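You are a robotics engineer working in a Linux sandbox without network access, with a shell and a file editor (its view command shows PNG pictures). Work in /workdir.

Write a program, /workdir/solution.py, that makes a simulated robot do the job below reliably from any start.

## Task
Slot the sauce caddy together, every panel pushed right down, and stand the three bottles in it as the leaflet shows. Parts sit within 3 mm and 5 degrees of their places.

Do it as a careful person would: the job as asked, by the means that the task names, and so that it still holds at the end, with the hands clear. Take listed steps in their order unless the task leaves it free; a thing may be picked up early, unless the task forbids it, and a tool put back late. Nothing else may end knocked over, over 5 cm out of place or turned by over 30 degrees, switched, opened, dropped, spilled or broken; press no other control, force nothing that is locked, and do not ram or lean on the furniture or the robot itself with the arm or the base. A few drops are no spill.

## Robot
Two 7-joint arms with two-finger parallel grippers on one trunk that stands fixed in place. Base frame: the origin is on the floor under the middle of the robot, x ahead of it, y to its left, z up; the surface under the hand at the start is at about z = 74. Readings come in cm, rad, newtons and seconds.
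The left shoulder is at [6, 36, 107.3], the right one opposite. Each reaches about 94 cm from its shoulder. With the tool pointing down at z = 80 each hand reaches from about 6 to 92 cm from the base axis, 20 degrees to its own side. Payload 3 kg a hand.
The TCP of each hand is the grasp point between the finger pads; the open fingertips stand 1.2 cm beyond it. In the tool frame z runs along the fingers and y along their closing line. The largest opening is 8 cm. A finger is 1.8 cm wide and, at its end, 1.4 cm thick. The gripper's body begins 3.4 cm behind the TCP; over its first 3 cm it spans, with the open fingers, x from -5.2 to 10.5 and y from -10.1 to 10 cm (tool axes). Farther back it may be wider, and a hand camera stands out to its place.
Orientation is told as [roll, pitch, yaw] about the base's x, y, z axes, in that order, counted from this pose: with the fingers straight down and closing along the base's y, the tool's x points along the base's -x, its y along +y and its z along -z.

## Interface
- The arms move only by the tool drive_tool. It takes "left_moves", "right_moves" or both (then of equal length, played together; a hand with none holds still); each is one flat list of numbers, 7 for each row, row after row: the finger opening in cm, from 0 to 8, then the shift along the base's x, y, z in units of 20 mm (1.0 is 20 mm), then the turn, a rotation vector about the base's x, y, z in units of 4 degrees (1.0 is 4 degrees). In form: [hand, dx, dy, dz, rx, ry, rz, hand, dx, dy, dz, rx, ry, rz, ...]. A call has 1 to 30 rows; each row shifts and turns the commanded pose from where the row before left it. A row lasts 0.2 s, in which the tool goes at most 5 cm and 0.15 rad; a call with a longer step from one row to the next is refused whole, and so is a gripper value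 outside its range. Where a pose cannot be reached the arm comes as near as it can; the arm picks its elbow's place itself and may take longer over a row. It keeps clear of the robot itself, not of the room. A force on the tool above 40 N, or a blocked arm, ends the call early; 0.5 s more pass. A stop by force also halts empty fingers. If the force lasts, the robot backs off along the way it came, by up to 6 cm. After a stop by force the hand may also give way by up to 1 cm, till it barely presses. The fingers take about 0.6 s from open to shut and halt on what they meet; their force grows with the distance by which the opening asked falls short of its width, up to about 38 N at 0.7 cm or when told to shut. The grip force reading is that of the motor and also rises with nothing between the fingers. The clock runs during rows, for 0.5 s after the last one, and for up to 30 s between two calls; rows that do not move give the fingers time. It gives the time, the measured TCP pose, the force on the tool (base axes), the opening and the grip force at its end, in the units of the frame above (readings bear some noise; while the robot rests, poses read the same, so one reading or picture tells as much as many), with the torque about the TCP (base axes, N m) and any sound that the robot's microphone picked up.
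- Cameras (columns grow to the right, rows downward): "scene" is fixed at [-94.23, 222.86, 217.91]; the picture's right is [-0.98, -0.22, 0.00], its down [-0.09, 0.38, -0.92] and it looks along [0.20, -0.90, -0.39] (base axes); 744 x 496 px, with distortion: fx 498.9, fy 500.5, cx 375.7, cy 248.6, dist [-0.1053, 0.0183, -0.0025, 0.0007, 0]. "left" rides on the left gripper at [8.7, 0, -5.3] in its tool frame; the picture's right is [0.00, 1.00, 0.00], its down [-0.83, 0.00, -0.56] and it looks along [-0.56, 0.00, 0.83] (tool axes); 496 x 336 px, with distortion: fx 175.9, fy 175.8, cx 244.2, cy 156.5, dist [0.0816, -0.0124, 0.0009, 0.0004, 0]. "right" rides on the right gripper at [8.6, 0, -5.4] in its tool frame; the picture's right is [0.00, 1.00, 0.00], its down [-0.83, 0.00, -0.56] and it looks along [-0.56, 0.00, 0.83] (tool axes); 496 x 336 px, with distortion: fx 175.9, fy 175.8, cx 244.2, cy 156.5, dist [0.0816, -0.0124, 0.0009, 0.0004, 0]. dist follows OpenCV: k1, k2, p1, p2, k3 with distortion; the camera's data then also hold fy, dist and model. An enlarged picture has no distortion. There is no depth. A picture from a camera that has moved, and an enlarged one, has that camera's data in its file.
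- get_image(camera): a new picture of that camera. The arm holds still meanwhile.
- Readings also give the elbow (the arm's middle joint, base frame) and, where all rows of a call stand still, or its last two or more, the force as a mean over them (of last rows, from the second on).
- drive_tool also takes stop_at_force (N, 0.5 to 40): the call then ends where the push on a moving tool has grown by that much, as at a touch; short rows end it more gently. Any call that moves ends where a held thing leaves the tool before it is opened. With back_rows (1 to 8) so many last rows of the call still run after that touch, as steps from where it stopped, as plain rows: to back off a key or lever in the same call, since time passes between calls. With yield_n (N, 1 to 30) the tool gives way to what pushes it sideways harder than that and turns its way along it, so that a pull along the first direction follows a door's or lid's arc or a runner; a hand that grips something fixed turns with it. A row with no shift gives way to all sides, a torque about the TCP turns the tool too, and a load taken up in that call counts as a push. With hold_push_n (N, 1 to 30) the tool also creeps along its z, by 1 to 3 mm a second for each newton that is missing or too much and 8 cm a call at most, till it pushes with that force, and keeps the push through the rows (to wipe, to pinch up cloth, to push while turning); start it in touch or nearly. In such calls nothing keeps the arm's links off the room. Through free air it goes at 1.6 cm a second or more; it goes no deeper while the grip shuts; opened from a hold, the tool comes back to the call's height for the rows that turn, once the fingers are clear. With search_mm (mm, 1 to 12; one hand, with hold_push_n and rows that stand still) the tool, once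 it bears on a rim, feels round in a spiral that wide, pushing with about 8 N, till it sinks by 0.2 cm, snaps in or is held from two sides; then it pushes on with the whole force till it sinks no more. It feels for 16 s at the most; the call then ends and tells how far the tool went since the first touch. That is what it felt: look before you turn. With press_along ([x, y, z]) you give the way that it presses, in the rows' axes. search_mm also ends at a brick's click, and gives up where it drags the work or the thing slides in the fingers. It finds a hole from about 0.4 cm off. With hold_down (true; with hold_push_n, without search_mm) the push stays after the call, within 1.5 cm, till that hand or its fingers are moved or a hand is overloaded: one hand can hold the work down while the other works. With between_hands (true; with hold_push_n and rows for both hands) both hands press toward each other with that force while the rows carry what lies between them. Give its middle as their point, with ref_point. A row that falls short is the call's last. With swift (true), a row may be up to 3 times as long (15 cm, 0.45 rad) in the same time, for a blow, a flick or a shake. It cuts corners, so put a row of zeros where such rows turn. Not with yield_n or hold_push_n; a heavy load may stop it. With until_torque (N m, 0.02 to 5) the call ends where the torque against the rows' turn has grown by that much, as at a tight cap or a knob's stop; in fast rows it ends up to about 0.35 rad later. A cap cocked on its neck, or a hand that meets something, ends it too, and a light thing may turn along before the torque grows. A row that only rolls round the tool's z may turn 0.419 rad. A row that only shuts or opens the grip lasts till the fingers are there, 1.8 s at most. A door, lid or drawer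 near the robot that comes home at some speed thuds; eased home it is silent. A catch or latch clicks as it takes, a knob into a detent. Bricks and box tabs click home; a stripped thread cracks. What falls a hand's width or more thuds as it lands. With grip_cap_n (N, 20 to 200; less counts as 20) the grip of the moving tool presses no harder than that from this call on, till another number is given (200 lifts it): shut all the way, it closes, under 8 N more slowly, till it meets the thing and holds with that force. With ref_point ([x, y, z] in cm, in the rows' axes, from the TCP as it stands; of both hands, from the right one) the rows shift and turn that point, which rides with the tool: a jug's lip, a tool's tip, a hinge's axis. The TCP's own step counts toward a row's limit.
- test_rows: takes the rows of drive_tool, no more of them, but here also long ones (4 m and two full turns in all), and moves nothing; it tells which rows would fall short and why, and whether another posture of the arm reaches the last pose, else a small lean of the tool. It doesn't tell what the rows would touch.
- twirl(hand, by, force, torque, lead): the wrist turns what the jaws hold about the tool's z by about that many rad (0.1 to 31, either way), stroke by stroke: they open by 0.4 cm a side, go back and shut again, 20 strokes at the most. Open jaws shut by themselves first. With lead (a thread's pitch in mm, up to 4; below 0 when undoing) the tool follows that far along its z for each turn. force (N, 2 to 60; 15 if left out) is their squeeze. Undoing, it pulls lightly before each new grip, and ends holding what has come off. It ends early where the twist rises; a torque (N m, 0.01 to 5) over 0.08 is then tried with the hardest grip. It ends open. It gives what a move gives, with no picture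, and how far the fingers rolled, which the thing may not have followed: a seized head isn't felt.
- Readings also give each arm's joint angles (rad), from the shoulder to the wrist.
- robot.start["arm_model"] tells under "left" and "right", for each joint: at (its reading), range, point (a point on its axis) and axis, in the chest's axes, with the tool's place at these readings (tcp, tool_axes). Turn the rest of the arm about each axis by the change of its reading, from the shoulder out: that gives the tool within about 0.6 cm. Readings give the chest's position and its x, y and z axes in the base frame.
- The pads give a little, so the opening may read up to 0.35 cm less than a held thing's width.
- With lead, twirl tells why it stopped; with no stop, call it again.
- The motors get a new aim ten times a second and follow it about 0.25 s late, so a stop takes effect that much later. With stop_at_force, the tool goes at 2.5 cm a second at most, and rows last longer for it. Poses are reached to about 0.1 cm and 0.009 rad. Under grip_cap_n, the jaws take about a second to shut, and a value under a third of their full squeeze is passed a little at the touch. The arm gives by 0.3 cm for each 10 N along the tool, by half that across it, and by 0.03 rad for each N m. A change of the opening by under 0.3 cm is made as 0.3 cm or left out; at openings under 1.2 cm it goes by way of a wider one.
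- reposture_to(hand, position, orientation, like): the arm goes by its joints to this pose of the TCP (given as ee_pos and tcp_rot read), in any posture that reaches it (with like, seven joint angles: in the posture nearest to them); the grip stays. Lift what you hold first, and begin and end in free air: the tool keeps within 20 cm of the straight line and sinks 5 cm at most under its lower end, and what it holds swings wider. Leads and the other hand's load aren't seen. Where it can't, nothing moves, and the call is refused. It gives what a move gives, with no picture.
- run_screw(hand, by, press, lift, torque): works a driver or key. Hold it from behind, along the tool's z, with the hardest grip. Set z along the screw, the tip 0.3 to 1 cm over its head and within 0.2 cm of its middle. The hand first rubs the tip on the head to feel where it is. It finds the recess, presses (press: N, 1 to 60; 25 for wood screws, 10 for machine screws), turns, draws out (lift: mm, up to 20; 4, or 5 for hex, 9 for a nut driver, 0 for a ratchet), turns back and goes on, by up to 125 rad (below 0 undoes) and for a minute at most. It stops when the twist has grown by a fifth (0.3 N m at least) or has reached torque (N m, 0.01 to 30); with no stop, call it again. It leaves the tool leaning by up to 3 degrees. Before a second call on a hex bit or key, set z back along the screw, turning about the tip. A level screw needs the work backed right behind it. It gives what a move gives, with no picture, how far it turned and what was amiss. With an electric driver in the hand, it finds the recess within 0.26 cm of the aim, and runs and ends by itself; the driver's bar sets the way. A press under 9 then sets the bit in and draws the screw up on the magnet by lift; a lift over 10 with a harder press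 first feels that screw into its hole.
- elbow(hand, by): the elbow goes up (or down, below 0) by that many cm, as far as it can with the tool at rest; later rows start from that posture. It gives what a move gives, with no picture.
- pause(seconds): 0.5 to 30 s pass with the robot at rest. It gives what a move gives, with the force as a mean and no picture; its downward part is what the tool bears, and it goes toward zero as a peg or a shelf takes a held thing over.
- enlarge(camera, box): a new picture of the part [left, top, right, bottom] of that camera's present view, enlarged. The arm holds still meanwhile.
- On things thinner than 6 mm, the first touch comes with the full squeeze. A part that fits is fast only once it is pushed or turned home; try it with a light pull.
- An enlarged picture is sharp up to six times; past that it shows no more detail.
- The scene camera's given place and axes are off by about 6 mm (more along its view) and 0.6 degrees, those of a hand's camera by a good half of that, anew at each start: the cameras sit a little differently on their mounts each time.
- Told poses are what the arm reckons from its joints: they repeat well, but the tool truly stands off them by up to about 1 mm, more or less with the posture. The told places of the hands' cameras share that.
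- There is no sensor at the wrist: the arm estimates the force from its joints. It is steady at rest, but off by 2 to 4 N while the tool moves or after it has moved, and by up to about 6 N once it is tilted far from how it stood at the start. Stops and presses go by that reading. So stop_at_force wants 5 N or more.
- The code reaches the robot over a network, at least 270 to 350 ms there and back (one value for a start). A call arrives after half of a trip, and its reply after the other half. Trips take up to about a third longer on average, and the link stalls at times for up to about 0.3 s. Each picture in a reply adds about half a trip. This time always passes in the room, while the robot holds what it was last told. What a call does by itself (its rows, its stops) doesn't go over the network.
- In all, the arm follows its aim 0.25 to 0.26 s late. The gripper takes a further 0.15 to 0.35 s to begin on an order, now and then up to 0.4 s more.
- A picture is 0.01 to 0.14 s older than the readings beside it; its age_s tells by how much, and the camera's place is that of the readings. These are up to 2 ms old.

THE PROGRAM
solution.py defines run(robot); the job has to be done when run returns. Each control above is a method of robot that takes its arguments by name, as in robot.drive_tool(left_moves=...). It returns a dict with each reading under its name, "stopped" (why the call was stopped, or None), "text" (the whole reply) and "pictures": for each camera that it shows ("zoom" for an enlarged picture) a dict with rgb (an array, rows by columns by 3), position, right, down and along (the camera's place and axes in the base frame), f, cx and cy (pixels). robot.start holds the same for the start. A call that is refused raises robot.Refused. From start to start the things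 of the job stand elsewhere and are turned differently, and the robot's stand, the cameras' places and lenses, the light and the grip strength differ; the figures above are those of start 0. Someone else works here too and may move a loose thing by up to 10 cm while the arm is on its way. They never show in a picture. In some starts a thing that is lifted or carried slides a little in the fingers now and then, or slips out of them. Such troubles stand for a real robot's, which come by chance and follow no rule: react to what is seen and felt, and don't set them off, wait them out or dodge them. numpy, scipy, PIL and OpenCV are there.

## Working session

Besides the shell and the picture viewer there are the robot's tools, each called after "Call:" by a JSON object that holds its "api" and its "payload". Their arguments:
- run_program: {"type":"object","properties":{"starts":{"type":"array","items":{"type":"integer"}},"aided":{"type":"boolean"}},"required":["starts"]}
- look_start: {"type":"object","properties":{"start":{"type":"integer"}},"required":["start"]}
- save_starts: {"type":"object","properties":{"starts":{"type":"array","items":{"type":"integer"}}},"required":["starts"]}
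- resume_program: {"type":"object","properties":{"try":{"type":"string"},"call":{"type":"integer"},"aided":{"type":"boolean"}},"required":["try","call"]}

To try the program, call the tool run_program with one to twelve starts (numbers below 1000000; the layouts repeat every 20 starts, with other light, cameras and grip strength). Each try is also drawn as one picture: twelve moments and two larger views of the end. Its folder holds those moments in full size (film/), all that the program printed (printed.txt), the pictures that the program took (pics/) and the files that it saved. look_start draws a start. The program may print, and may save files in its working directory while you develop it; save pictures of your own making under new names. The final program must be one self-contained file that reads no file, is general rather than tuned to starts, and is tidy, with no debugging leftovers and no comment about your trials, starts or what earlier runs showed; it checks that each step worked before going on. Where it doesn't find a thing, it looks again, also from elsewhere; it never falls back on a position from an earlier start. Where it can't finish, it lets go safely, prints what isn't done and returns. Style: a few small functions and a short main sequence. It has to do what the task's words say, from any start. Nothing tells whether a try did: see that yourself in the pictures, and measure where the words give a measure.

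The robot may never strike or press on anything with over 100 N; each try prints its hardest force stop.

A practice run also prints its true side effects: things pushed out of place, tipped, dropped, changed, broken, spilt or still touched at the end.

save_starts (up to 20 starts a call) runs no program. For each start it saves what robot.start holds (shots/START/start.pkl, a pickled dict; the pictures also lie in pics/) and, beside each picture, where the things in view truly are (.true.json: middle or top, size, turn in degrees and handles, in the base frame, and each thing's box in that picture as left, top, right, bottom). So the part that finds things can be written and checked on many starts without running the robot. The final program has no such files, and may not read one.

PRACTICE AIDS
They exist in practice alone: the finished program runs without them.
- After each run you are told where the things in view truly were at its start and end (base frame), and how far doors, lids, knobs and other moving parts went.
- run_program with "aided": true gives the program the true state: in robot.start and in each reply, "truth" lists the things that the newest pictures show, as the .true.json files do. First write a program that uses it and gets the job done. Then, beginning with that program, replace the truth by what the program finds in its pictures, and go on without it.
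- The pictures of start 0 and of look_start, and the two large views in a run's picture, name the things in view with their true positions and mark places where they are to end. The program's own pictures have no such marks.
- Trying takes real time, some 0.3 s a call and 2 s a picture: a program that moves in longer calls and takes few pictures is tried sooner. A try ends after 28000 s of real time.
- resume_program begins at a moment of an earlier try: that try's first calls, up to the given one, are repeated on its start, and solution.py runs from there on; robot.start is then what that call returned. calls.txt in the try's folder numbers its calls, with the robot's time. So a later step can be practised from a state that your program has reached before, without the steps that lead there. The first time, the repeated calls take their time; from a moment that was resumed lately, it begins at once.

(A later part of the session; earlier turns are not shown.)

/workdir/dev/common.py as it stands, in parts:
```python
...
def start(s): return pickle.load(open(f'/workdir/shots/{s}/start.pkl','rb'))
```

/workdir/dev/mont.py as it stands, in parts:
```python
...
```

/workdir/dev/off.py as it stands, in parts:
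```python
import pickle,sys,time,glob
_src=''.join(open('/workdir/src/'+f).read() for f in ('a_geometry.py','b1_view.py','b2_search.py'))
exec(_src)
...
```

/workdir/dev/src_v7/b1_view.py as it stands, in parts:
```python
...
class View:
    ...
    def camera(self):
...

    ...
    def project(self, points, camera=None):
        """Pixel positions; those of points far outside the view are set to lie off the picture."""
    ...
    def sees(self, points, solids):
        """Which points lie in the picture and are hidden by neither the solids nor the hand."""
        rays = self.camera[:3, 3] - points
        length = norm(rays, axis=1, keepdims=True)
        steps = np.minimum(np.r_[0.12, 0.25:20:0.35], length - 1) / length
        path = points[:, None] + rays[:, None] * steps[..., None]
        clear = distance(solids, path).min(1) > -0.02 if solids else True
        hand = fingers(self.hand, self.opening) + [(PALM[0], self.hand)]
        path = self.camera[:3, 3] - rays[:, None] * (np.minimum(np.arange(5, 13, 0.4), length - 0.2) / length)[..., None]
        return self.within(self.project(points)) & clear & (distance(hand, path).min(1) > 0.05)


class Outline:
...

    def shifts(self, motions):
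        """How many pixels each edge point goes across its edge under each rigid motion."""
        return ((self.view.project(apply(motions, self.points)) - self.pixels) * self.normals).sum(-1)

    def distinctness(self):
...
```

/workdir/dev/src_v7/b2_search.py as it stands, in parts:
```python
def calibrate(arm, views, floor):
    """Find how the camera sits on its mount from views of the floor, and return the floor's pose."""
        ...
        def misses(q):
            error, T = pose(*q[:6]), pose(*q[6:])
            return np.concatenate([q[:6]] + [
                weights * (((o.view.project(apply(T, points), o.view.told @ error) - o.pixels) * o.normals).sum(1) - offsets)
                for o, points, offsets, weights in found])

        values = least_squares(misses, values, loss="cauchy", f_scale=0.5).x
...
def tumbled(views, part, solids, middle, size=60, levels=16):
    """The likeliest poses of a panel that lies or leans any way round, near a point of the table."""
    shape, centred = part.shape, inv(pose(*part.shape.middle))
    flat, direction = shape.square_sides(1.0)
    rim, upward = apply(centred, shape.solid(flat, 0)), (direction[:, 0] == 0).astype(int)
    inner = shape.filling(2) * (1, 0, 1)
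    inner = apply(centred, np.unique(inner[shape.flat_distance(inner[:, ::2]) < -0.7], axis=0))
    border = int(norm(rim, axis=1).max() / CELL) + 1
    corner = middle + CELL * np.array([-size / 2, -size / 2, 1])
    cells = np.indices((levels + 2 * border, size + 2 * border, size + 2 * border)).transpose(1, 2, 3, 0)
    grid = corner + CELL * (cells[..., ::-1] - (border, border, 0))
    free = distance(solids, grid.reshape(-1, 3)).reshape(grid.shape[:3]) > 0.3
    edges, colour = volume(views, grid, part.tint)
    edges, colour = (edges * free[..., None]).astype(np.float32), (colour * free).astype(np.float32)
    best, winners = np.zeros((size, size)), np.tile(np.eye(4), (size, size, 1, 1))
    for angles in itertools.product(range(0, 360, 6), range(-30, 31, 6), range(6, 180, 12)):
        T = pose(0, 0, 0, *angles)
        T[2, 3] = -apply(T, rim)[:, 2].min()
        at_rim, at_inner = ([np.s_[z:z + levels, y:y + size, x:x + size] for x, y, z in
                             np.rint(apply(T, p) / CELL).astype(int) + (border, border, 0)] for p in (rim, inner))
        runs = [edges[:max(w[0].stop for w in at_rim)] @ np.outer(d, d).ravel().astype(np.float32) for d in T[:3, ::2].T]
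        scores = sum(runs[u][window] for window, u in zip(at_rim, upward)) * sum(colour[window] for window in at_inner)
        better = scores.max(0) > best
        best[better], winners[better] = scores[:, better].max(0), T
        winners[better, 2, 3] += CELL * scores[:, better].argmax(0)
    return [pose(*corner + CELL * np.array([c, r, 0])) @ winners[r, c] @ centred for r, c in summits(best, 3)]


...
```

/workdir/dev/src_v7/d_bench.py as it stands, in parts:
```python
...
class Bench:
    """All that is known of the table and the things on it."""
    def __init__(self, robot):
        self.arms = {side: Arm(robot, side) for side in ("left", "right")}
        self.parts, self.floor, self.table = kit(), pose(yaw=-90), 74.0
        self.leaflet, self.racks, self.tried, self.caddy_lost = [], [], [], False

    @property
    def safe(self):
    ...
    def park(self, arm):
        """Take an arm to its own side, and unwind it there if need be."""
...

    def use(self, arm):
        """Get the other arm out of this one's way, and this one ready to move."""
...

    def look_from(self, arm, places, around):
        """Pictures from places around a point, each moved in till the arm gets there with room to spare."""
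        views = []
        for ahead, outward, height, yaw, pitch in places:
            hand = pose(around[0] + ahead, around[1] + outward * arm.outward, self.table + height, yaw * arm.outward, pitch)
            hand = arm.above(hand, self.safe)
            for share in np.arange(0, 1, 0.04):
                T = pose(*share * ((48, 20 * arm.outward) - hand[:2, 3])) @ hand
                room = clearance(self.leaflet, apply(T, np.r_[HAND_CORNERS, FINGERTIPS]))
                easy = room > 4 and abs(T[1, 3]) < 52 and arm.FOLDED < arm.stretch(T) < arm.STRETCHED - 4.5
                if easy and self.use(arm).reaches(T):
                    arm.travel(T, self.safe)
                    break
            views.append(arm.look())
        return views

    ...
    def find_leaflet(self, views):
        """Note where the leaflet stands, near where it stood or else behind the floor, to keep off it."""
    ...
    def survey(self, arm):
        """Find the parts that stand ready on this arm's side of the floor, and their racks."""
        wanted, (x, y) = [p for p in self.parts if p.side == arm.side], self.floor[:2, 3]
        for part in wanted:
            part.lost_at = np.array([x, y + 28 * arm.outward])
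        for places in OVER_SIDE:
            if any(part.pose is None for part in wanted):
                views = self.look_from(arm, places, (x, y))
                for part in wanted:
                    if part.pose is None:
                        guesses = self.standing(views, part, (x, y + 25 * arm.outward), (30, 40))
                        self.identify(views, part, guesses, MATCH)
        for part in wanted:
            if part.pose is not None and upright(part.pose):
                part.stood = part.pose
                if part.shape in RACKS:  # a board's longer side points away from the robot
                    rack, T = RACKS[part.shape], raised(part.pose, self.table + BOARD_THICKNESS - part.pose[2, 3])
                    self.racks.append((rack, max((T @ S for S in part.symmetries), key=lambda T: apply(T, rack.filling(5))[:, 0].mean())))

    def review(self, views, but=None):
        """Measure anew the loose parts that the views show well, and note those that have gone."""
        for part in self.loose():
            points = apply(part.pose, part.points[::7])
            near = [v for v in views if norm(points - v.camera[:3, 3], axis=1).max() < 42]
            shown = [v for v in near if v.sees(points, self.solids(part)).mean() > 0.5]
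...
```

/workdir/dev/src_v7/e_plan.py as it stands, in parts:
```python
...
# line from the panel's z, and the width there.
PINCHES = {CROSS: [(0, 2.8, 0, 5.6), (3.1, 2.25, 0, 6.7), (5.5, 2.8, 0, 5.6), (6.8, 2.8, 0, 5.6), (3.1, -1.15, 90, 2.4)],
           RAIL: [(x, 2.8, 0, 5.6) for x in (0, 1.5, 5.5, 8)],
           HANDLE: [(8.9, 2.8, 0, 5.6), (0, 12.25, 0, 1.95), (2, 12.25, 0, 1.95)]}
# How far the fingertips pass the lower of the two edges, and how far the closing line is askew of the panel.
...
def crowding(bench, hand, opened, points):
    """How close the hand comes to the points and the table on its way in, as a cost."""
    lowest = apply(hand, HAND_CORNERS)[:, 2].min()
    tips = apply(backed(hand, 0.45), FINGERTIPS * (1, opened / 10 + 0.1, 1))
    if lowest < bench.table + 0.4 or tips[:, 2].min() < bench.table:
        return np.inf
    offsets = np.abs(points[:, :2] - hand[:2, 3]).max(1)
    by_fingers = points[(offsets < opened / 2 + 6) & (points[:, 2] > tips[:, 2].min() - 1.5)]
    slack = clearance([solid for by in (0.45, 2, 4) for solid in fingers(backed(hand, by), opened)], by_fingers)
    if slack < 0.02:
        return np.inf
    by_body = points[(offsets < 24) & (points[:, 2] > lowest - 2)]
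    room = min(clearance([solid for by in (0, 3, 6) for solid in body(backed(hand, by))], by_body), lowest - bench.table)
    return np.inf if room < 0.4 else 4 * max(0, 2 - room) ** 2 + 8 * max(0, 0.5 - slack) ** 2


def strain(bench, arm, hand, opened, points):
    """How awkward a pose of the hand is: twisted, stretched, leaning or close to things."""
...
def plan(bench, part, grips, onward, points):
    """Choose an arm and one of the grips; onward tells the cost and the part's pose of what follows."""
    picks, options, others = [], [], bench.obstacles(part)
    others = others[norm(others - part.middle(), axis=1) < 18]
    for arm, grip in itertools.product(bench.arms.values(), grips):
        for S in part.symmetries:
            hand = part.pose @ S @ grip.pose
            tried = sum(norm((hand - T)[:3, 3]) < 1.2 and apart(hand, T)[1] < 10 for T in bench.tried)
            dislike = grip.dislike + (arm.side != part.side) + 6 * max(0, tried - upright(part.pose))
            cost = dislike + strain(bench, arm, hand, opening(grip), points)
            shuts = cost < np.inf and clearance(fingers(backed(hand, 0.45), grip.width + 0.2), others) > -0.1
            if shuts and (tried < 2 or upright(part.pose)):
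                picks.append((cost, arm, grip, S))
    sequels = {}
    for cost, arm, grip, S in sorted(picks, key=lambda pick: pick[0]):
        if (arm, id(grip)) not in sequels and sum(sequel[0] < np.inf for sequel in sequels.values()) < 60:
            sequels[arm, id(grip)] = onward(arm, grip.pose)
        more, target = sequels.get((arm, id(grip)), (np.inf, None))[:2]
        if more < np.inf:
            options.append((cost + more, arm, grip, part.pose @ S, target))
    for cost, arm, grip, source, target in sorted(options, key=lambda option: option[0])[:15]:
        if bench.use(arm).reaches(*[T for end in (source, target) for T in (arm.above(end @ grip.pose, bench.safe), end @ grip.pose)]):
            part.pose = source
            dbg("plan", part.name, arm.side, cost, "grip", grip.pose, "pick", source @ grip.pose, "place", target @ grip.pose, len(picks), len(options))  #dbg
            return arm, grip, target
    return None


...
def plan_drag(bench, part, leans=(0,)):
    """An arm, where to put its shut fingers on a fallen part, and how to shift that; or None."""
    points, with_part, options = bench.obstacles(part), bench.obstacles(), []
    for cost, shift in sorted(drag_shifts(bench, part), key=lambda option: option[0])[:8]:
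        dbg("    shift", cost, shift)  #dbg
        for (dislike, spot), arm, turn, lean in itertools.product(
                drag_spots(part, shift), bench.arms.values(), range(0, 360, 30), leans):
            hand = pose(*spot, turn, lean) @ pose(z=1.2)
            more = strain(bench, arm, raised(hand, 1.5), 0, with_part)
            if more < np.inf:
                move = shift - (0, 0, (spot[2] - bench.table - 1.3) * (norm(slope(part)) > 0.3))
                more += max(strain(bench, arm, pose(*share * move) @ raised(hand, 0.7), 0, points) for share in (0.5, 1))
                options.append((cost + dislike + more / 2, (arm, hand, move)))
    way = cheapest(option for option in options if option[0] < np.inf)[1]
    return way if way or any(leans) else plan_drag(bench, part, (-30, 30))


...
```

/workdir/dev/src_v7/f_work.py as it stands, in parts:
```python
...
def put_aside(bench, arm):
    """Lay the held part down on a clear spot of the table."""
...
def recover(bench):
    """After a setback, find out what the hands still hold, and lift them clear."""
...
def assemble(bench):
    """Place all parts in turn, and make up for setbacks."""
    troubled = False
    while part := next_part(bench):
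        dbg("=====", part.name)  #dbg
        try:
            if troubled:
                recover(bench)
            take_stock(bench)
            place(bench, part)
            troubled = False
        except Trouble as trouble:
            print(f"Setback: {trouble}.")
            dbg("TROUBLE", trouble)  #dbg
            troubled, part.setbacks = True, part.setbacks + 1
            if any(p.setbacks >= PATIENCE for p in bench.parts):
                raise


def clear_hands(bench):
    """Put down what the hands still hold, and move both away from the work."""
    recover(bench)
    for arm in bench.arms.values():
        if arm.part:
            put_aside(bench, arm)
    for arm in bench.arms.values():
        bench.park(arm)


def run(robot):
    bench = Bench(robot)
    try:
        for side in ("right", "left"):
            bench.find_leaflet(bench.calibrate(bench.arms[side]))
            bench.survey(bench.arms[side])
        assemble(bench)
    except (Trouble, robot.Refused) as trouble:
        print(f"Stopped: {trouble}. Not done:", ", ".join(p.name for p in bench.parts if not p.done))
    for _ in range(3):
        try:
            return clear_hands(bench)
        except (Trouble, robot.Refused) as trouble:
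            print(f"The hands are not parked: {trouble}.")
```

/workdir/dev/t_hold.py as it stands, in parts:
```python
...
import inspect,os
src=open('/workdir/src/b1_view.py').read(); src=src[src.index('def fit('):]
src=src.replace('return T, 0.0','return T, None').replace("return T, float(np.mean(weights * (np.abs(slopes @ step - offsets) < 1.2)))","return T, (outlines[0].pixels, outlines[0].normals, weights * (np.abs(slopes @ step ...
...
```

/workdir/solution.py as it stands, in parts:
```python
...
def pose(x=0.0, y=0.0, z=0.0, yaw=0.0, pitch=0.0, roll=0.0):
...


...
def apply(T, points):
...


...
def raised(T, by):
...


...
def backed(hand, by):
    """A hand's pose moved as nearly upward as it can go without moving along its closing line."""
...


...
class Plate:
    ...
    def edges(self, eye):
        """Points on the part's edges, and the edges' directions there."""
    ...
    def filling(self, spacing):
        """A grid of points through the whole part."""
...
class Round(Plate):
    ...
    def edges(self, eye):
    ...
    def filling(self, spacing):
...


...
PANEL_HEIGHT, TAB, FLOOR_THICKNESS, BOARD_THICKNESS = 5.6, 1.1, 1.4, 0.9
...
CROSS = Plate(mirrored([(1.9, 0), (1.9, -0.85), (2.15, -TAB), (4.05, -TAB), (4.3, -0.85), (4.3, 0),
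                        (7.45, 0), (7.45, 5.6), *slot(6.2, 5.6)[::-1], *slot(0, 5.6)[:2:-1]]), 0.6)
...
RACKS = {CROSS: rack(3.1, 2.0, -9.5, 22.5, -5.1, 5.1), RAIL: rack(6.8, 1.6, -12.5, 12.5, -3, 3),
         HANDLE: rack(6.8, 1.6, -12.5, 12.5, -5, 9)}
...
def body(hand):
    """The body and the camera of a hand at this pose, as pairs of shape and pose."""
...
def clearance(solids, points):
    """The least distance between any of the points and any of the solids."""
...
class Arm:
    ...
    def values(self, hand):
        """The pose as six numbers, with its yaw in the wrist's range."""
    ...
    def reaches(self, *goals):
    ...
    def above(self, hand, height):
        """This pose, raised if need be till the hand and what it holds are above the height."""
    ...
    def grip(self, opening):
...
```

```bash
cd /workdir && cat > /tmp/tidy.py <<'EOF'
def sub(f, a, b):
    p='/workdir/src/'+f; s=open(p).read(); assert s.count(a)==1,(f,a,s.count(a)); open(p,'w').write(s.replace(a,b))
sub('b1_view.py','''        path = self.camera[:3, 3] - rays[:, None] * (np.minimum(np.arange(5, 13, 0.4), length - 0.2) / length)[..., None]
''','''        steps = np.minimum(np.arange(5, 13, 0.4), length - 0.2) / length
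        path = self.camera[:3, 3] - rays[:, None] * steps[..., None]
''')
sub('b2_search.py','''            return np.concatenate([q[:6]] + [
                weights * (((o.view.project(apply(T, points), o.view.told @ error) - o.pixels) * o.normals).sum(1) - offsets)
                for o, points, offsets, weights in found])
''','''            return np.concatenate([q[:6]] + [
                weights * (o.across(o.view.project(apply(T, points), o.view.told @ error)) - offsets)
                for o, points, offsets, weights in found])
''')
sub('b1_view.py','''    def shifts(self, motions):
        """How many pixels each edge point goes across its edge under each rigid motion."""
        return ((self.view.project(apply(motions, self.points)) - self.pixels) * self.normals).sum(-1)
''','''    def across(self, pixels):
        """How far other pixel positions of the edge points lie across their edges."""
        return ((pixels - self.pixels) * self.normals).sum(-1)

    def shifts(self, motions):
        """How many pixels each edge point goes across its edge under each rigid motion."""
        return self.across(self.view.project(apply(motions, self.points)))
''')
sub('b2_search.py','''        runs = [edges[:max(w[0].stop for w in at_rim)] @ np.outer(d, d).ravel().astype(np.float32) for d in T[:3, ::2].T]
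''','''        top = max(window[0].stop for window in at_rim)
        runs = [edges[:top] @ np.outer(d, d).ravel().astype(np.float32) for d in T[:3, ::2].T]
''')
sub('d_bench.py','''            hand = pose(around[0] + ahead, around[1] + outward * arm.outward, self.table + height, yaw * arm.outward, pitch)
            hand = arm.above(hand, self.safe)
''','''            x, y = around[0] + ahead, around[1] + outward * arm.outward
            hand = arm.above(pose(x, y, self.table + height, yaw * arm.outward, pitch), self.safe)
''')
sub('d_bench.py','''                if part.shape in RACKS:  # a board's longer side points away from the robot
                    rack, T = RACKS[part.shape], raised(part.pose, self.table + BOARD_THICKNESS - part.pose[2, 3])
                    self.racks.append((rack, max((T @ S for S in part.symmetries), key=lambda T: apply(T, rack.filling(5))[:, 0].mean())))
''','''                if part.shape in RACKS:
                    self.note_rack(part)

    def note_rack(self, part):
        """Note the rack that a panel stands in; its board reaches farther on the side away from the robot."""
        rack, under = RACKS[part.shape], raised(part.pose, self.table + BOARD_THICKNESS - part.pose[2, 3])
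        either_way = [under @ S for S in part.symmetries]
        self.racks.append((rack, max(either_way, key=lambda T: apply(T, rack.filling(5))[:, 0].mean())))
''')
sub('e_plan.py','''PINCHES = {CROSS: [(0, 2.8, 0, 5.6), (3.1, 2.25, 0, 6.7), (5.5, 2.8, 0, 5.6), (6.8, 2.8, 0, 5.6), (3.1, -1.15, 90, 2.4)],
''','''PINCHES = {CROSS: [(0, 2.8, 0, 5.6), (3.1, 2.25, 0, 6.7), (5.5, 2.8, 0, 5.6), (6.8, 2.8, 0, 5.6),
                   (3.1, -1.15, 90, 2.4)],
''')
sub('e_plan.py','''    room = min(clearance([solid for by in (0, 3, 6) for solid in body(backed(hand, by))], by_body), lowest - bench.table)
''','''    room = clearance([solid for by in (0, 3, 6) for solid in body(backed(hand, by))], by_body)
    room = min(room, lowest - bench.table)
''')
sub('e_plan.py','''        if bench.use(arm).reaches(*[T for end in (source, target) for T in (arm.above(end @ grip.pose, bench.safe), end @ grip.pose)]):
''','''        start, end = source @ grip.pose, target @ grip.pose
        if bench.use(arm).reaches(arm.above(start, bench.safe), start, arm.above(end, bench.safe), end):
''')
sub('e_plan.py','''                more += max(strain(bench, arm, pose(*share * move) @ raised(hand, 0.7), 0, points) for share in (0.5, 1))
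''','''                more += max(strain(bench, arm, raised(pose(*by) @ hand, 0.7), 0, points) for by in (move / 2, move))
''')
sub('d_bench.py','''        self.leaflet, self.racks, self.tried, self.caddy_lost = [], [], [], False
''','''        self.leaflet, self.racks, self.tried, self.caddy_lost = [], [], [], False
        self.troubles = (Trouble, robot.Refused)
''')
sub('f_work.py','''        except Trouble as trouble:
            print(f"Setback''','''        except bench.troubles as trouble:
            print(f"Setback''')
sub('f_work.py','''def clear_hands(bench):
    """Put down what the hands still hold, and move both away from the work."""
    recover(bench)
    for arm in bench.arms.values():
        if arm.part:
            put_aside(bench, arm)
    for arm in bench.arms.values():
        bench.park(arm)


def run(robot):
    bench = Bench(robot)
    try:
        for side in ("right", "left"):
            bench.find_leaflet(bench.calibrate(bench.arms[side]))
            bench.survey(bench.arms[side])
        assemble(bench)
    except (Trouble, robot.Refused) as trouble:
        print(f"Stopped: {trouble}. Not done:", ", ".join(p.name for p in bench.parts if not p.done))
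    for _ in range(3):
        try:
            return clear_hands(bench)
        except (Trouble, robot.Refused) as trouble:
            print(f"The hands are not parked: {trouble}.")
''','''def clear_hands(bench):
    """Put down what the hands still hold, and move both away from the work."""
    for _ in range(3):
        try:
            recover(bench)
            for arm in bench.arms.values():
                if arm.part:
                    put_aside(bench, arm)
            for arm in bench.arms.values():
                bench.park(arm)
            return
        except bench.troubles as trouble:
            print(f"The hands are not parked: {trouble}.")


def run(robot):
    bench = Bench(robot)
    try:
        for side in ("right", "left"):
            bench.find_leaflet(bench.calibrate(bench.arms[side]))
            bench.survey(bench.arms[side])
        assemble(bench)
        print("The caddy is together and the bottles stand in it.")
    except bench.troubles as trouble:
        print(f"Stopped: {trouble}. Not done:", ", ".join(p.name for p in bench.parts if not p.done))
    finally:
        clear_hands(bench)
''')
EOF
python3 /tmp/tidy.py && ./build.sh final && grep -n '.\{121,\}' solution.py; python3 - <<'EOF'
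import re,ast
s=open('/workdir/solution.py').read()
print('triple blanks',[s[:m.start()].count('\n') for m in re.finditer(r'\n\n\n\n',s)])
t=ast.parse(s)
names=[n.id for n in ast.walk(t) if isinstance(n,ast.Name)]+[n.attr for n in ast.walk(t) if isinstance(n,ast.Attribute)]
for n in ast.walk(t):
    if isinstance(n,(ast.FunctionDef,ast.ClassDef)) and n.name not in names and not n.name.startswith('__'): print('unused',n.name)
for n in t.body:
    if isinstance(n,ast.Assign):
        for x in ast.walk(n.targets[0]):
            if isinstance(x,ast.Name) and names.count(x.id)<2: print('unused',x.id)
print(sorted([(n.end_lineno-n.lineno+1,n.name) for n in ast.walk(t) if isinstance(n,ast.FunctionDef)])[-12:])
print('dbg' in s, 'truth' in s, 'open(' in s)
EOF
tail -n 3 src/b2_search.py | cat -A | cut -c1-50; grep -n "^# ----" -B3 solution.py | head -60
```

```text
1693 solution.py
triple blanks [263]
unused run
[(17, 'survey'), (19, 'hand_over'), (19, 'volume'), (21, 'candidates'), (21, 'measure_hold'), (22, 'insert'), (24, 'press'), (26, 'plan'), (27, 'take'), (27, 'tumbled'), (33, 'fit'), (33, 'toppled')]
False False False
    return peaks[np.argsort(-scores[tuple(peaks.T)
$
$
15-from scipy.spatial.transform import Rotation
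16-
17-
18:# ---------------------------------------------------------------- poses and shapes
--
205-    return [(u - du, v) for du, v in side] + [(u + du, v) for du, v in reversed(side)]
206-
207-
208:# ---------------------------------------------------------------- the kit and the hands
--
265-
266-
267-
268:# ---------------------------------------------------------------- pictures and fitting
--
435-    return seen_at[0]
436-
437-
438:# ---------------------------------------------------------------- searching
--
588-    return peaks[np.argsort(-scores[tuple(peaks.T)])[:6]]
589-
590-
591:# ---------------------------------------------------------------- the arms
--
743-        return view
744-
745-
746:# ---------------------------------------------------------------- what stands where
--
1024-        raise Trouble(f"the {part.name} is not to be seen")
1025-
1026-
1027:# ---------------------------------------------------------------- choosing a grip
--
1283-    return cheapest(option for option in options if option[0] < np.inf)[1]
1284-
1285-
1286:# ---------------------------------------------------------------- the steps
```

```bash
cd /workdir && python3 - <<'EOF'
p='src/a_geometry.py'; s=open(p).read().rstrip('\n')+'\n\n\n'; open(p,'w').write(s)
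EOF
./build.sh final && cp solution.py dev/final_1.py && cat /tmp/th.py /tmp/td.py | head -60
```

```text
1693 solution.py
# th.py RUN PIC PARTINDEX : redo the hunt's identification on pics PIC-5..PIC and plan
exec(open('/workdir/dev/full.py').read())
run,i,k=sys.argv[1],int(sys.argv[2]),int(sys.argv[3])
b,V=bench_at(run,i); views=V[i-5:i+1]; part=b.parts[k]; part.lost_at=V[i].p['state']['parts'][k]['lost_at']; middle=part.lost_at
b.sight_caddy(views); b.review(views); b.find_leaflet(views)
fallen = toppled if part.shape is BOTTLE else tumbled
g=fallen(views, part, b.solids() + b.leaflet, np.r_[middle, b.table])+b.standing(views, part, middle, 22) + [raised(b.floor @ part.seat, by) for by in (0, 1)]
b.identify(views,part,g,SURE_MATCH); print([ (t['name'],t['centre'],t['yaw'],t['tilt']) for t in views[-1].p['truth'] if t['name'] in (part.name,'sauce caddy leaflet')])
T=part.pose; print('in floor',six(inv(b.floor)@T)); pickle.dump((T,b.floor,b.leaflet and b.leaflet[0][1]),open('/tmp/th_%s.pkl'%run,'wb'))
print('move',bool(plan_move(b,part,seat_grips(part),seats(b,part)))); part.pose=T
print('over',bool(plan_hand_over(b,part))); part.pose=T
w=plan_drag(b,part); print('drag',w and (w[0].side,six(w[1]),w[2]))
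ims=[draw(v,part.shape,T,b.solids(part)) for v in views[:6:2]]; mont(ims,3,.65,'/tmp/%s.png'%run)
exec(open('/workdir/dev/full.py').read())
run,i,k=sys.argv[1],int(sys.argv[2]),int(sys.argv[3])
b,V=bench_at(run,i); part=b.parts[k]; T=part.pose
print(apply(T,[(0,0,0),(0,0,12)]),[ (t['name'][:6],t['centre'],t['yaw']) for v in V[i-8:i+1] for t in v.p['truth'] if t['name'] in (part.name,'sauce caddy leaflet')][-2:], six(b.leaflet[0][1]), b.extent())
own=apply(T,part.points); print('leaf',clearance(b.leaflet,own),'fixed',clearance(b.solids(part)+b.racks,own))
print([(t,free_run(b,part,pose(yaw=t)[:3,0])) for t in range(0,360,20)])
print('move',bool(plan_move(b,part,seat_grips(part),seats(b,part)))); part.pose=T
print('over',bool(plan_hand_over(b,part))); part.pose=T
w=plan_drag(b,part); print('drag',w and (w[0].side,six(w[1]),w[2]))
```

```bash
cd /workdir && head -c 1500 dev/full.py; grep -B8 "search " runs/041_start70/log.txt | grep -E "  pic|search" | sed -n '14,24p' | cut -c1-160
```

```text
import pickle,glob,sys,time,re
exec(''.join(open(f).read() for f in sorted(glob.glob('/workdir/src/*.py'))))
sys.path.insert(0,'/workdir/dev')
from mont import mont
np.set_printoptions(precision=2,suppress=True,linewidth=200)
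def dbg(*a): print(*[six(x) if isinstance(x,np.ndarray) and x.shape==(4,4) else round(float(x),2) if isinstance(x,(float,np.floating)) else x for x in a])
def true(*a): return ''
class FakeRobot:
    start=pickle.load(open('/workdir/shots/0/start.pkl','rb'))
Arm.reaches=lambda s,*g: True
Bench.use=lambda s,a: a
def bench_at(run,i):
    L=pickle.load(open(glob.glob('/workdir/runs/'+run+'/log.pkl')[0],'rb')); st=L[i]['state']
    b=Bench(FakeRobot); b.floor=st['floor']; b.table=st['table']; b.leaflet=[(LEAFLET,T) for T in st['leaflet']]
    for p,q in zip(b.parts,st['parts']): p.pose=q['pose']; p.placed=q['placed']
    b.racks=[(list(RACKS.values())[i],T) for i,T in st.get('racks',[])]
    for p,q in zip(b.parts,st['parts']): p.stood=q.get('stood')
    for h,a in b.arms.items(): s=st['arms'][h]; a.camera_error=s['camera_error']; a.wood=s['wood']; a.mounts=[six(s['mount'])]; a.aim=s['aim']
    V=[]
    for p in L:
        a=b.arms[p['hand']]; a.note(p['st']); v=View(p,a); v.p=p; V.append(v)
    return b,V
def draw(v,shape,T,solids=(),z=2,im=None):
    if im is None: im=cv2.resize(v.p['rgb'],None,fx=z,fy=z,interpolation=cv2.INTER_CUBIC)
    o=Outline(v,shape,T,list(solids),4)
    if len(o.points)==0: return im
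    off,w=o.offsets()
    for p,a,b in zip(o.pix62|110 search end panel [51.04 40.26 76.02  0.2  -0.    0.  ] 0.72 False [0.73 0.72 0.63 0.38 0.34] [-0.04  0.04 -0.07] t0
62|110 search ketchup bottle [64.32 23.85 74.8  -1.11 -0.    0.  ] 0.77 False [0.77 0.13 0.09 0.09 0.08] [-0.12  0.05  0.05] t0
62|110 search mustard bottle [64.27 44.78 74.78  1.98 -0.    0.  ] 0.82 False [0.82 0.09 0.08 0.07 0.06] [-0.27 -0.08  0.07] t0
62|110 search mayonnaise bottle [68.68 33.46 74.84  1.09 -0.    0.  ] 0.82 False [0.82 0.37 0.36 0.35 0.3 ] [-0.18  0.04  0.01] t0
154|301   pic 37 right
157|304   pic 38 right
157|304 search end panel [60.07  5.49 76.39 -1.55 -0.05 22.25] 0.69 False [0.69 0.46 0.42 0.41 0.4 ] [ 0.06 -0.14  0.13] t22
249|510   pic 55 right
252|514   pic 56 right
255|517   pic 57 right
255|517 search handle panel [ 65.86 -17.86  75.48 -84.92  -4.75   0.11] 0.67 False [0.67 0.5  0.46 0.31 0.29] [ 0.01 -0.08  0.14] t5
```

```bash
cd /workdir && sed -i "s/^    start=pickle.load(open('\/workdir\/shots\/0\/start.pkl','rb'))/&; Refused=KeyError/" dev/full.py && time python3 /tmp/th.py 041_start70 38 2 | cut -c1-220
```

```text
  floor [ 63.52   6.66  74.59 -91.75  -0.     0.  ] 0.62
  review handle panel 2 0.62 0.04
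  review side rail 1 0.91 0.07
  review side rail 2 0.78 0.05
  review ketchup bottle 2 0.68 0.34
search end panel [60.07  5.49 76.39 -1.55 -0.05 22.25] 0.69 False [0.69 0.46 0.42 0.41 0.4 ] 
[('end panel', [51.0, 40.3, 78.2], -90.0, 0), ('end panel', [60.1, 4.5, 78.6], -92.0, 22), ('sauce caddy leaflet', [92.7, 7.9, 87.3], -90.0, 0)]
in floor [ 1.27 -3.41  1.8  90.2  -0.05 22.25]
move False
plan end panel left 17.72 grip [  6.6   0.    4.3 180.  -30.    0. ] pick [ 53.42   4.04  80.37 -13.89 -27.61  25.3 ] place [ 48.     4.85 101.52 -90.   -30.     0.  ] 2 2
over True
    shift -3.83 [-3.    0.08  0.  ]
    shift -3.74 [-2.74  1.22  0.  ]
    shift -2.53 [-2.06  2.18  0.  ]
    shift -2.2 [-1.07  2.8   0.  ]
    shift -1.86 [0.08 3.   0.  ]
    shift 26.06 [ 3.   -0.08 -0.  ]
    shift 26.23 [2.8  1.07 0.  ]
    shift 26.34 [1.22 2.74 0.  ]
drag ('left', array([  55.02,    3.77,   82.42, -150.  ,   -0.  ,    0.  ]), array([-3.  ,  0.08, -5.9 ]))
real	1m5.930s
user	1m4.454s
sys	0m2.064s
```

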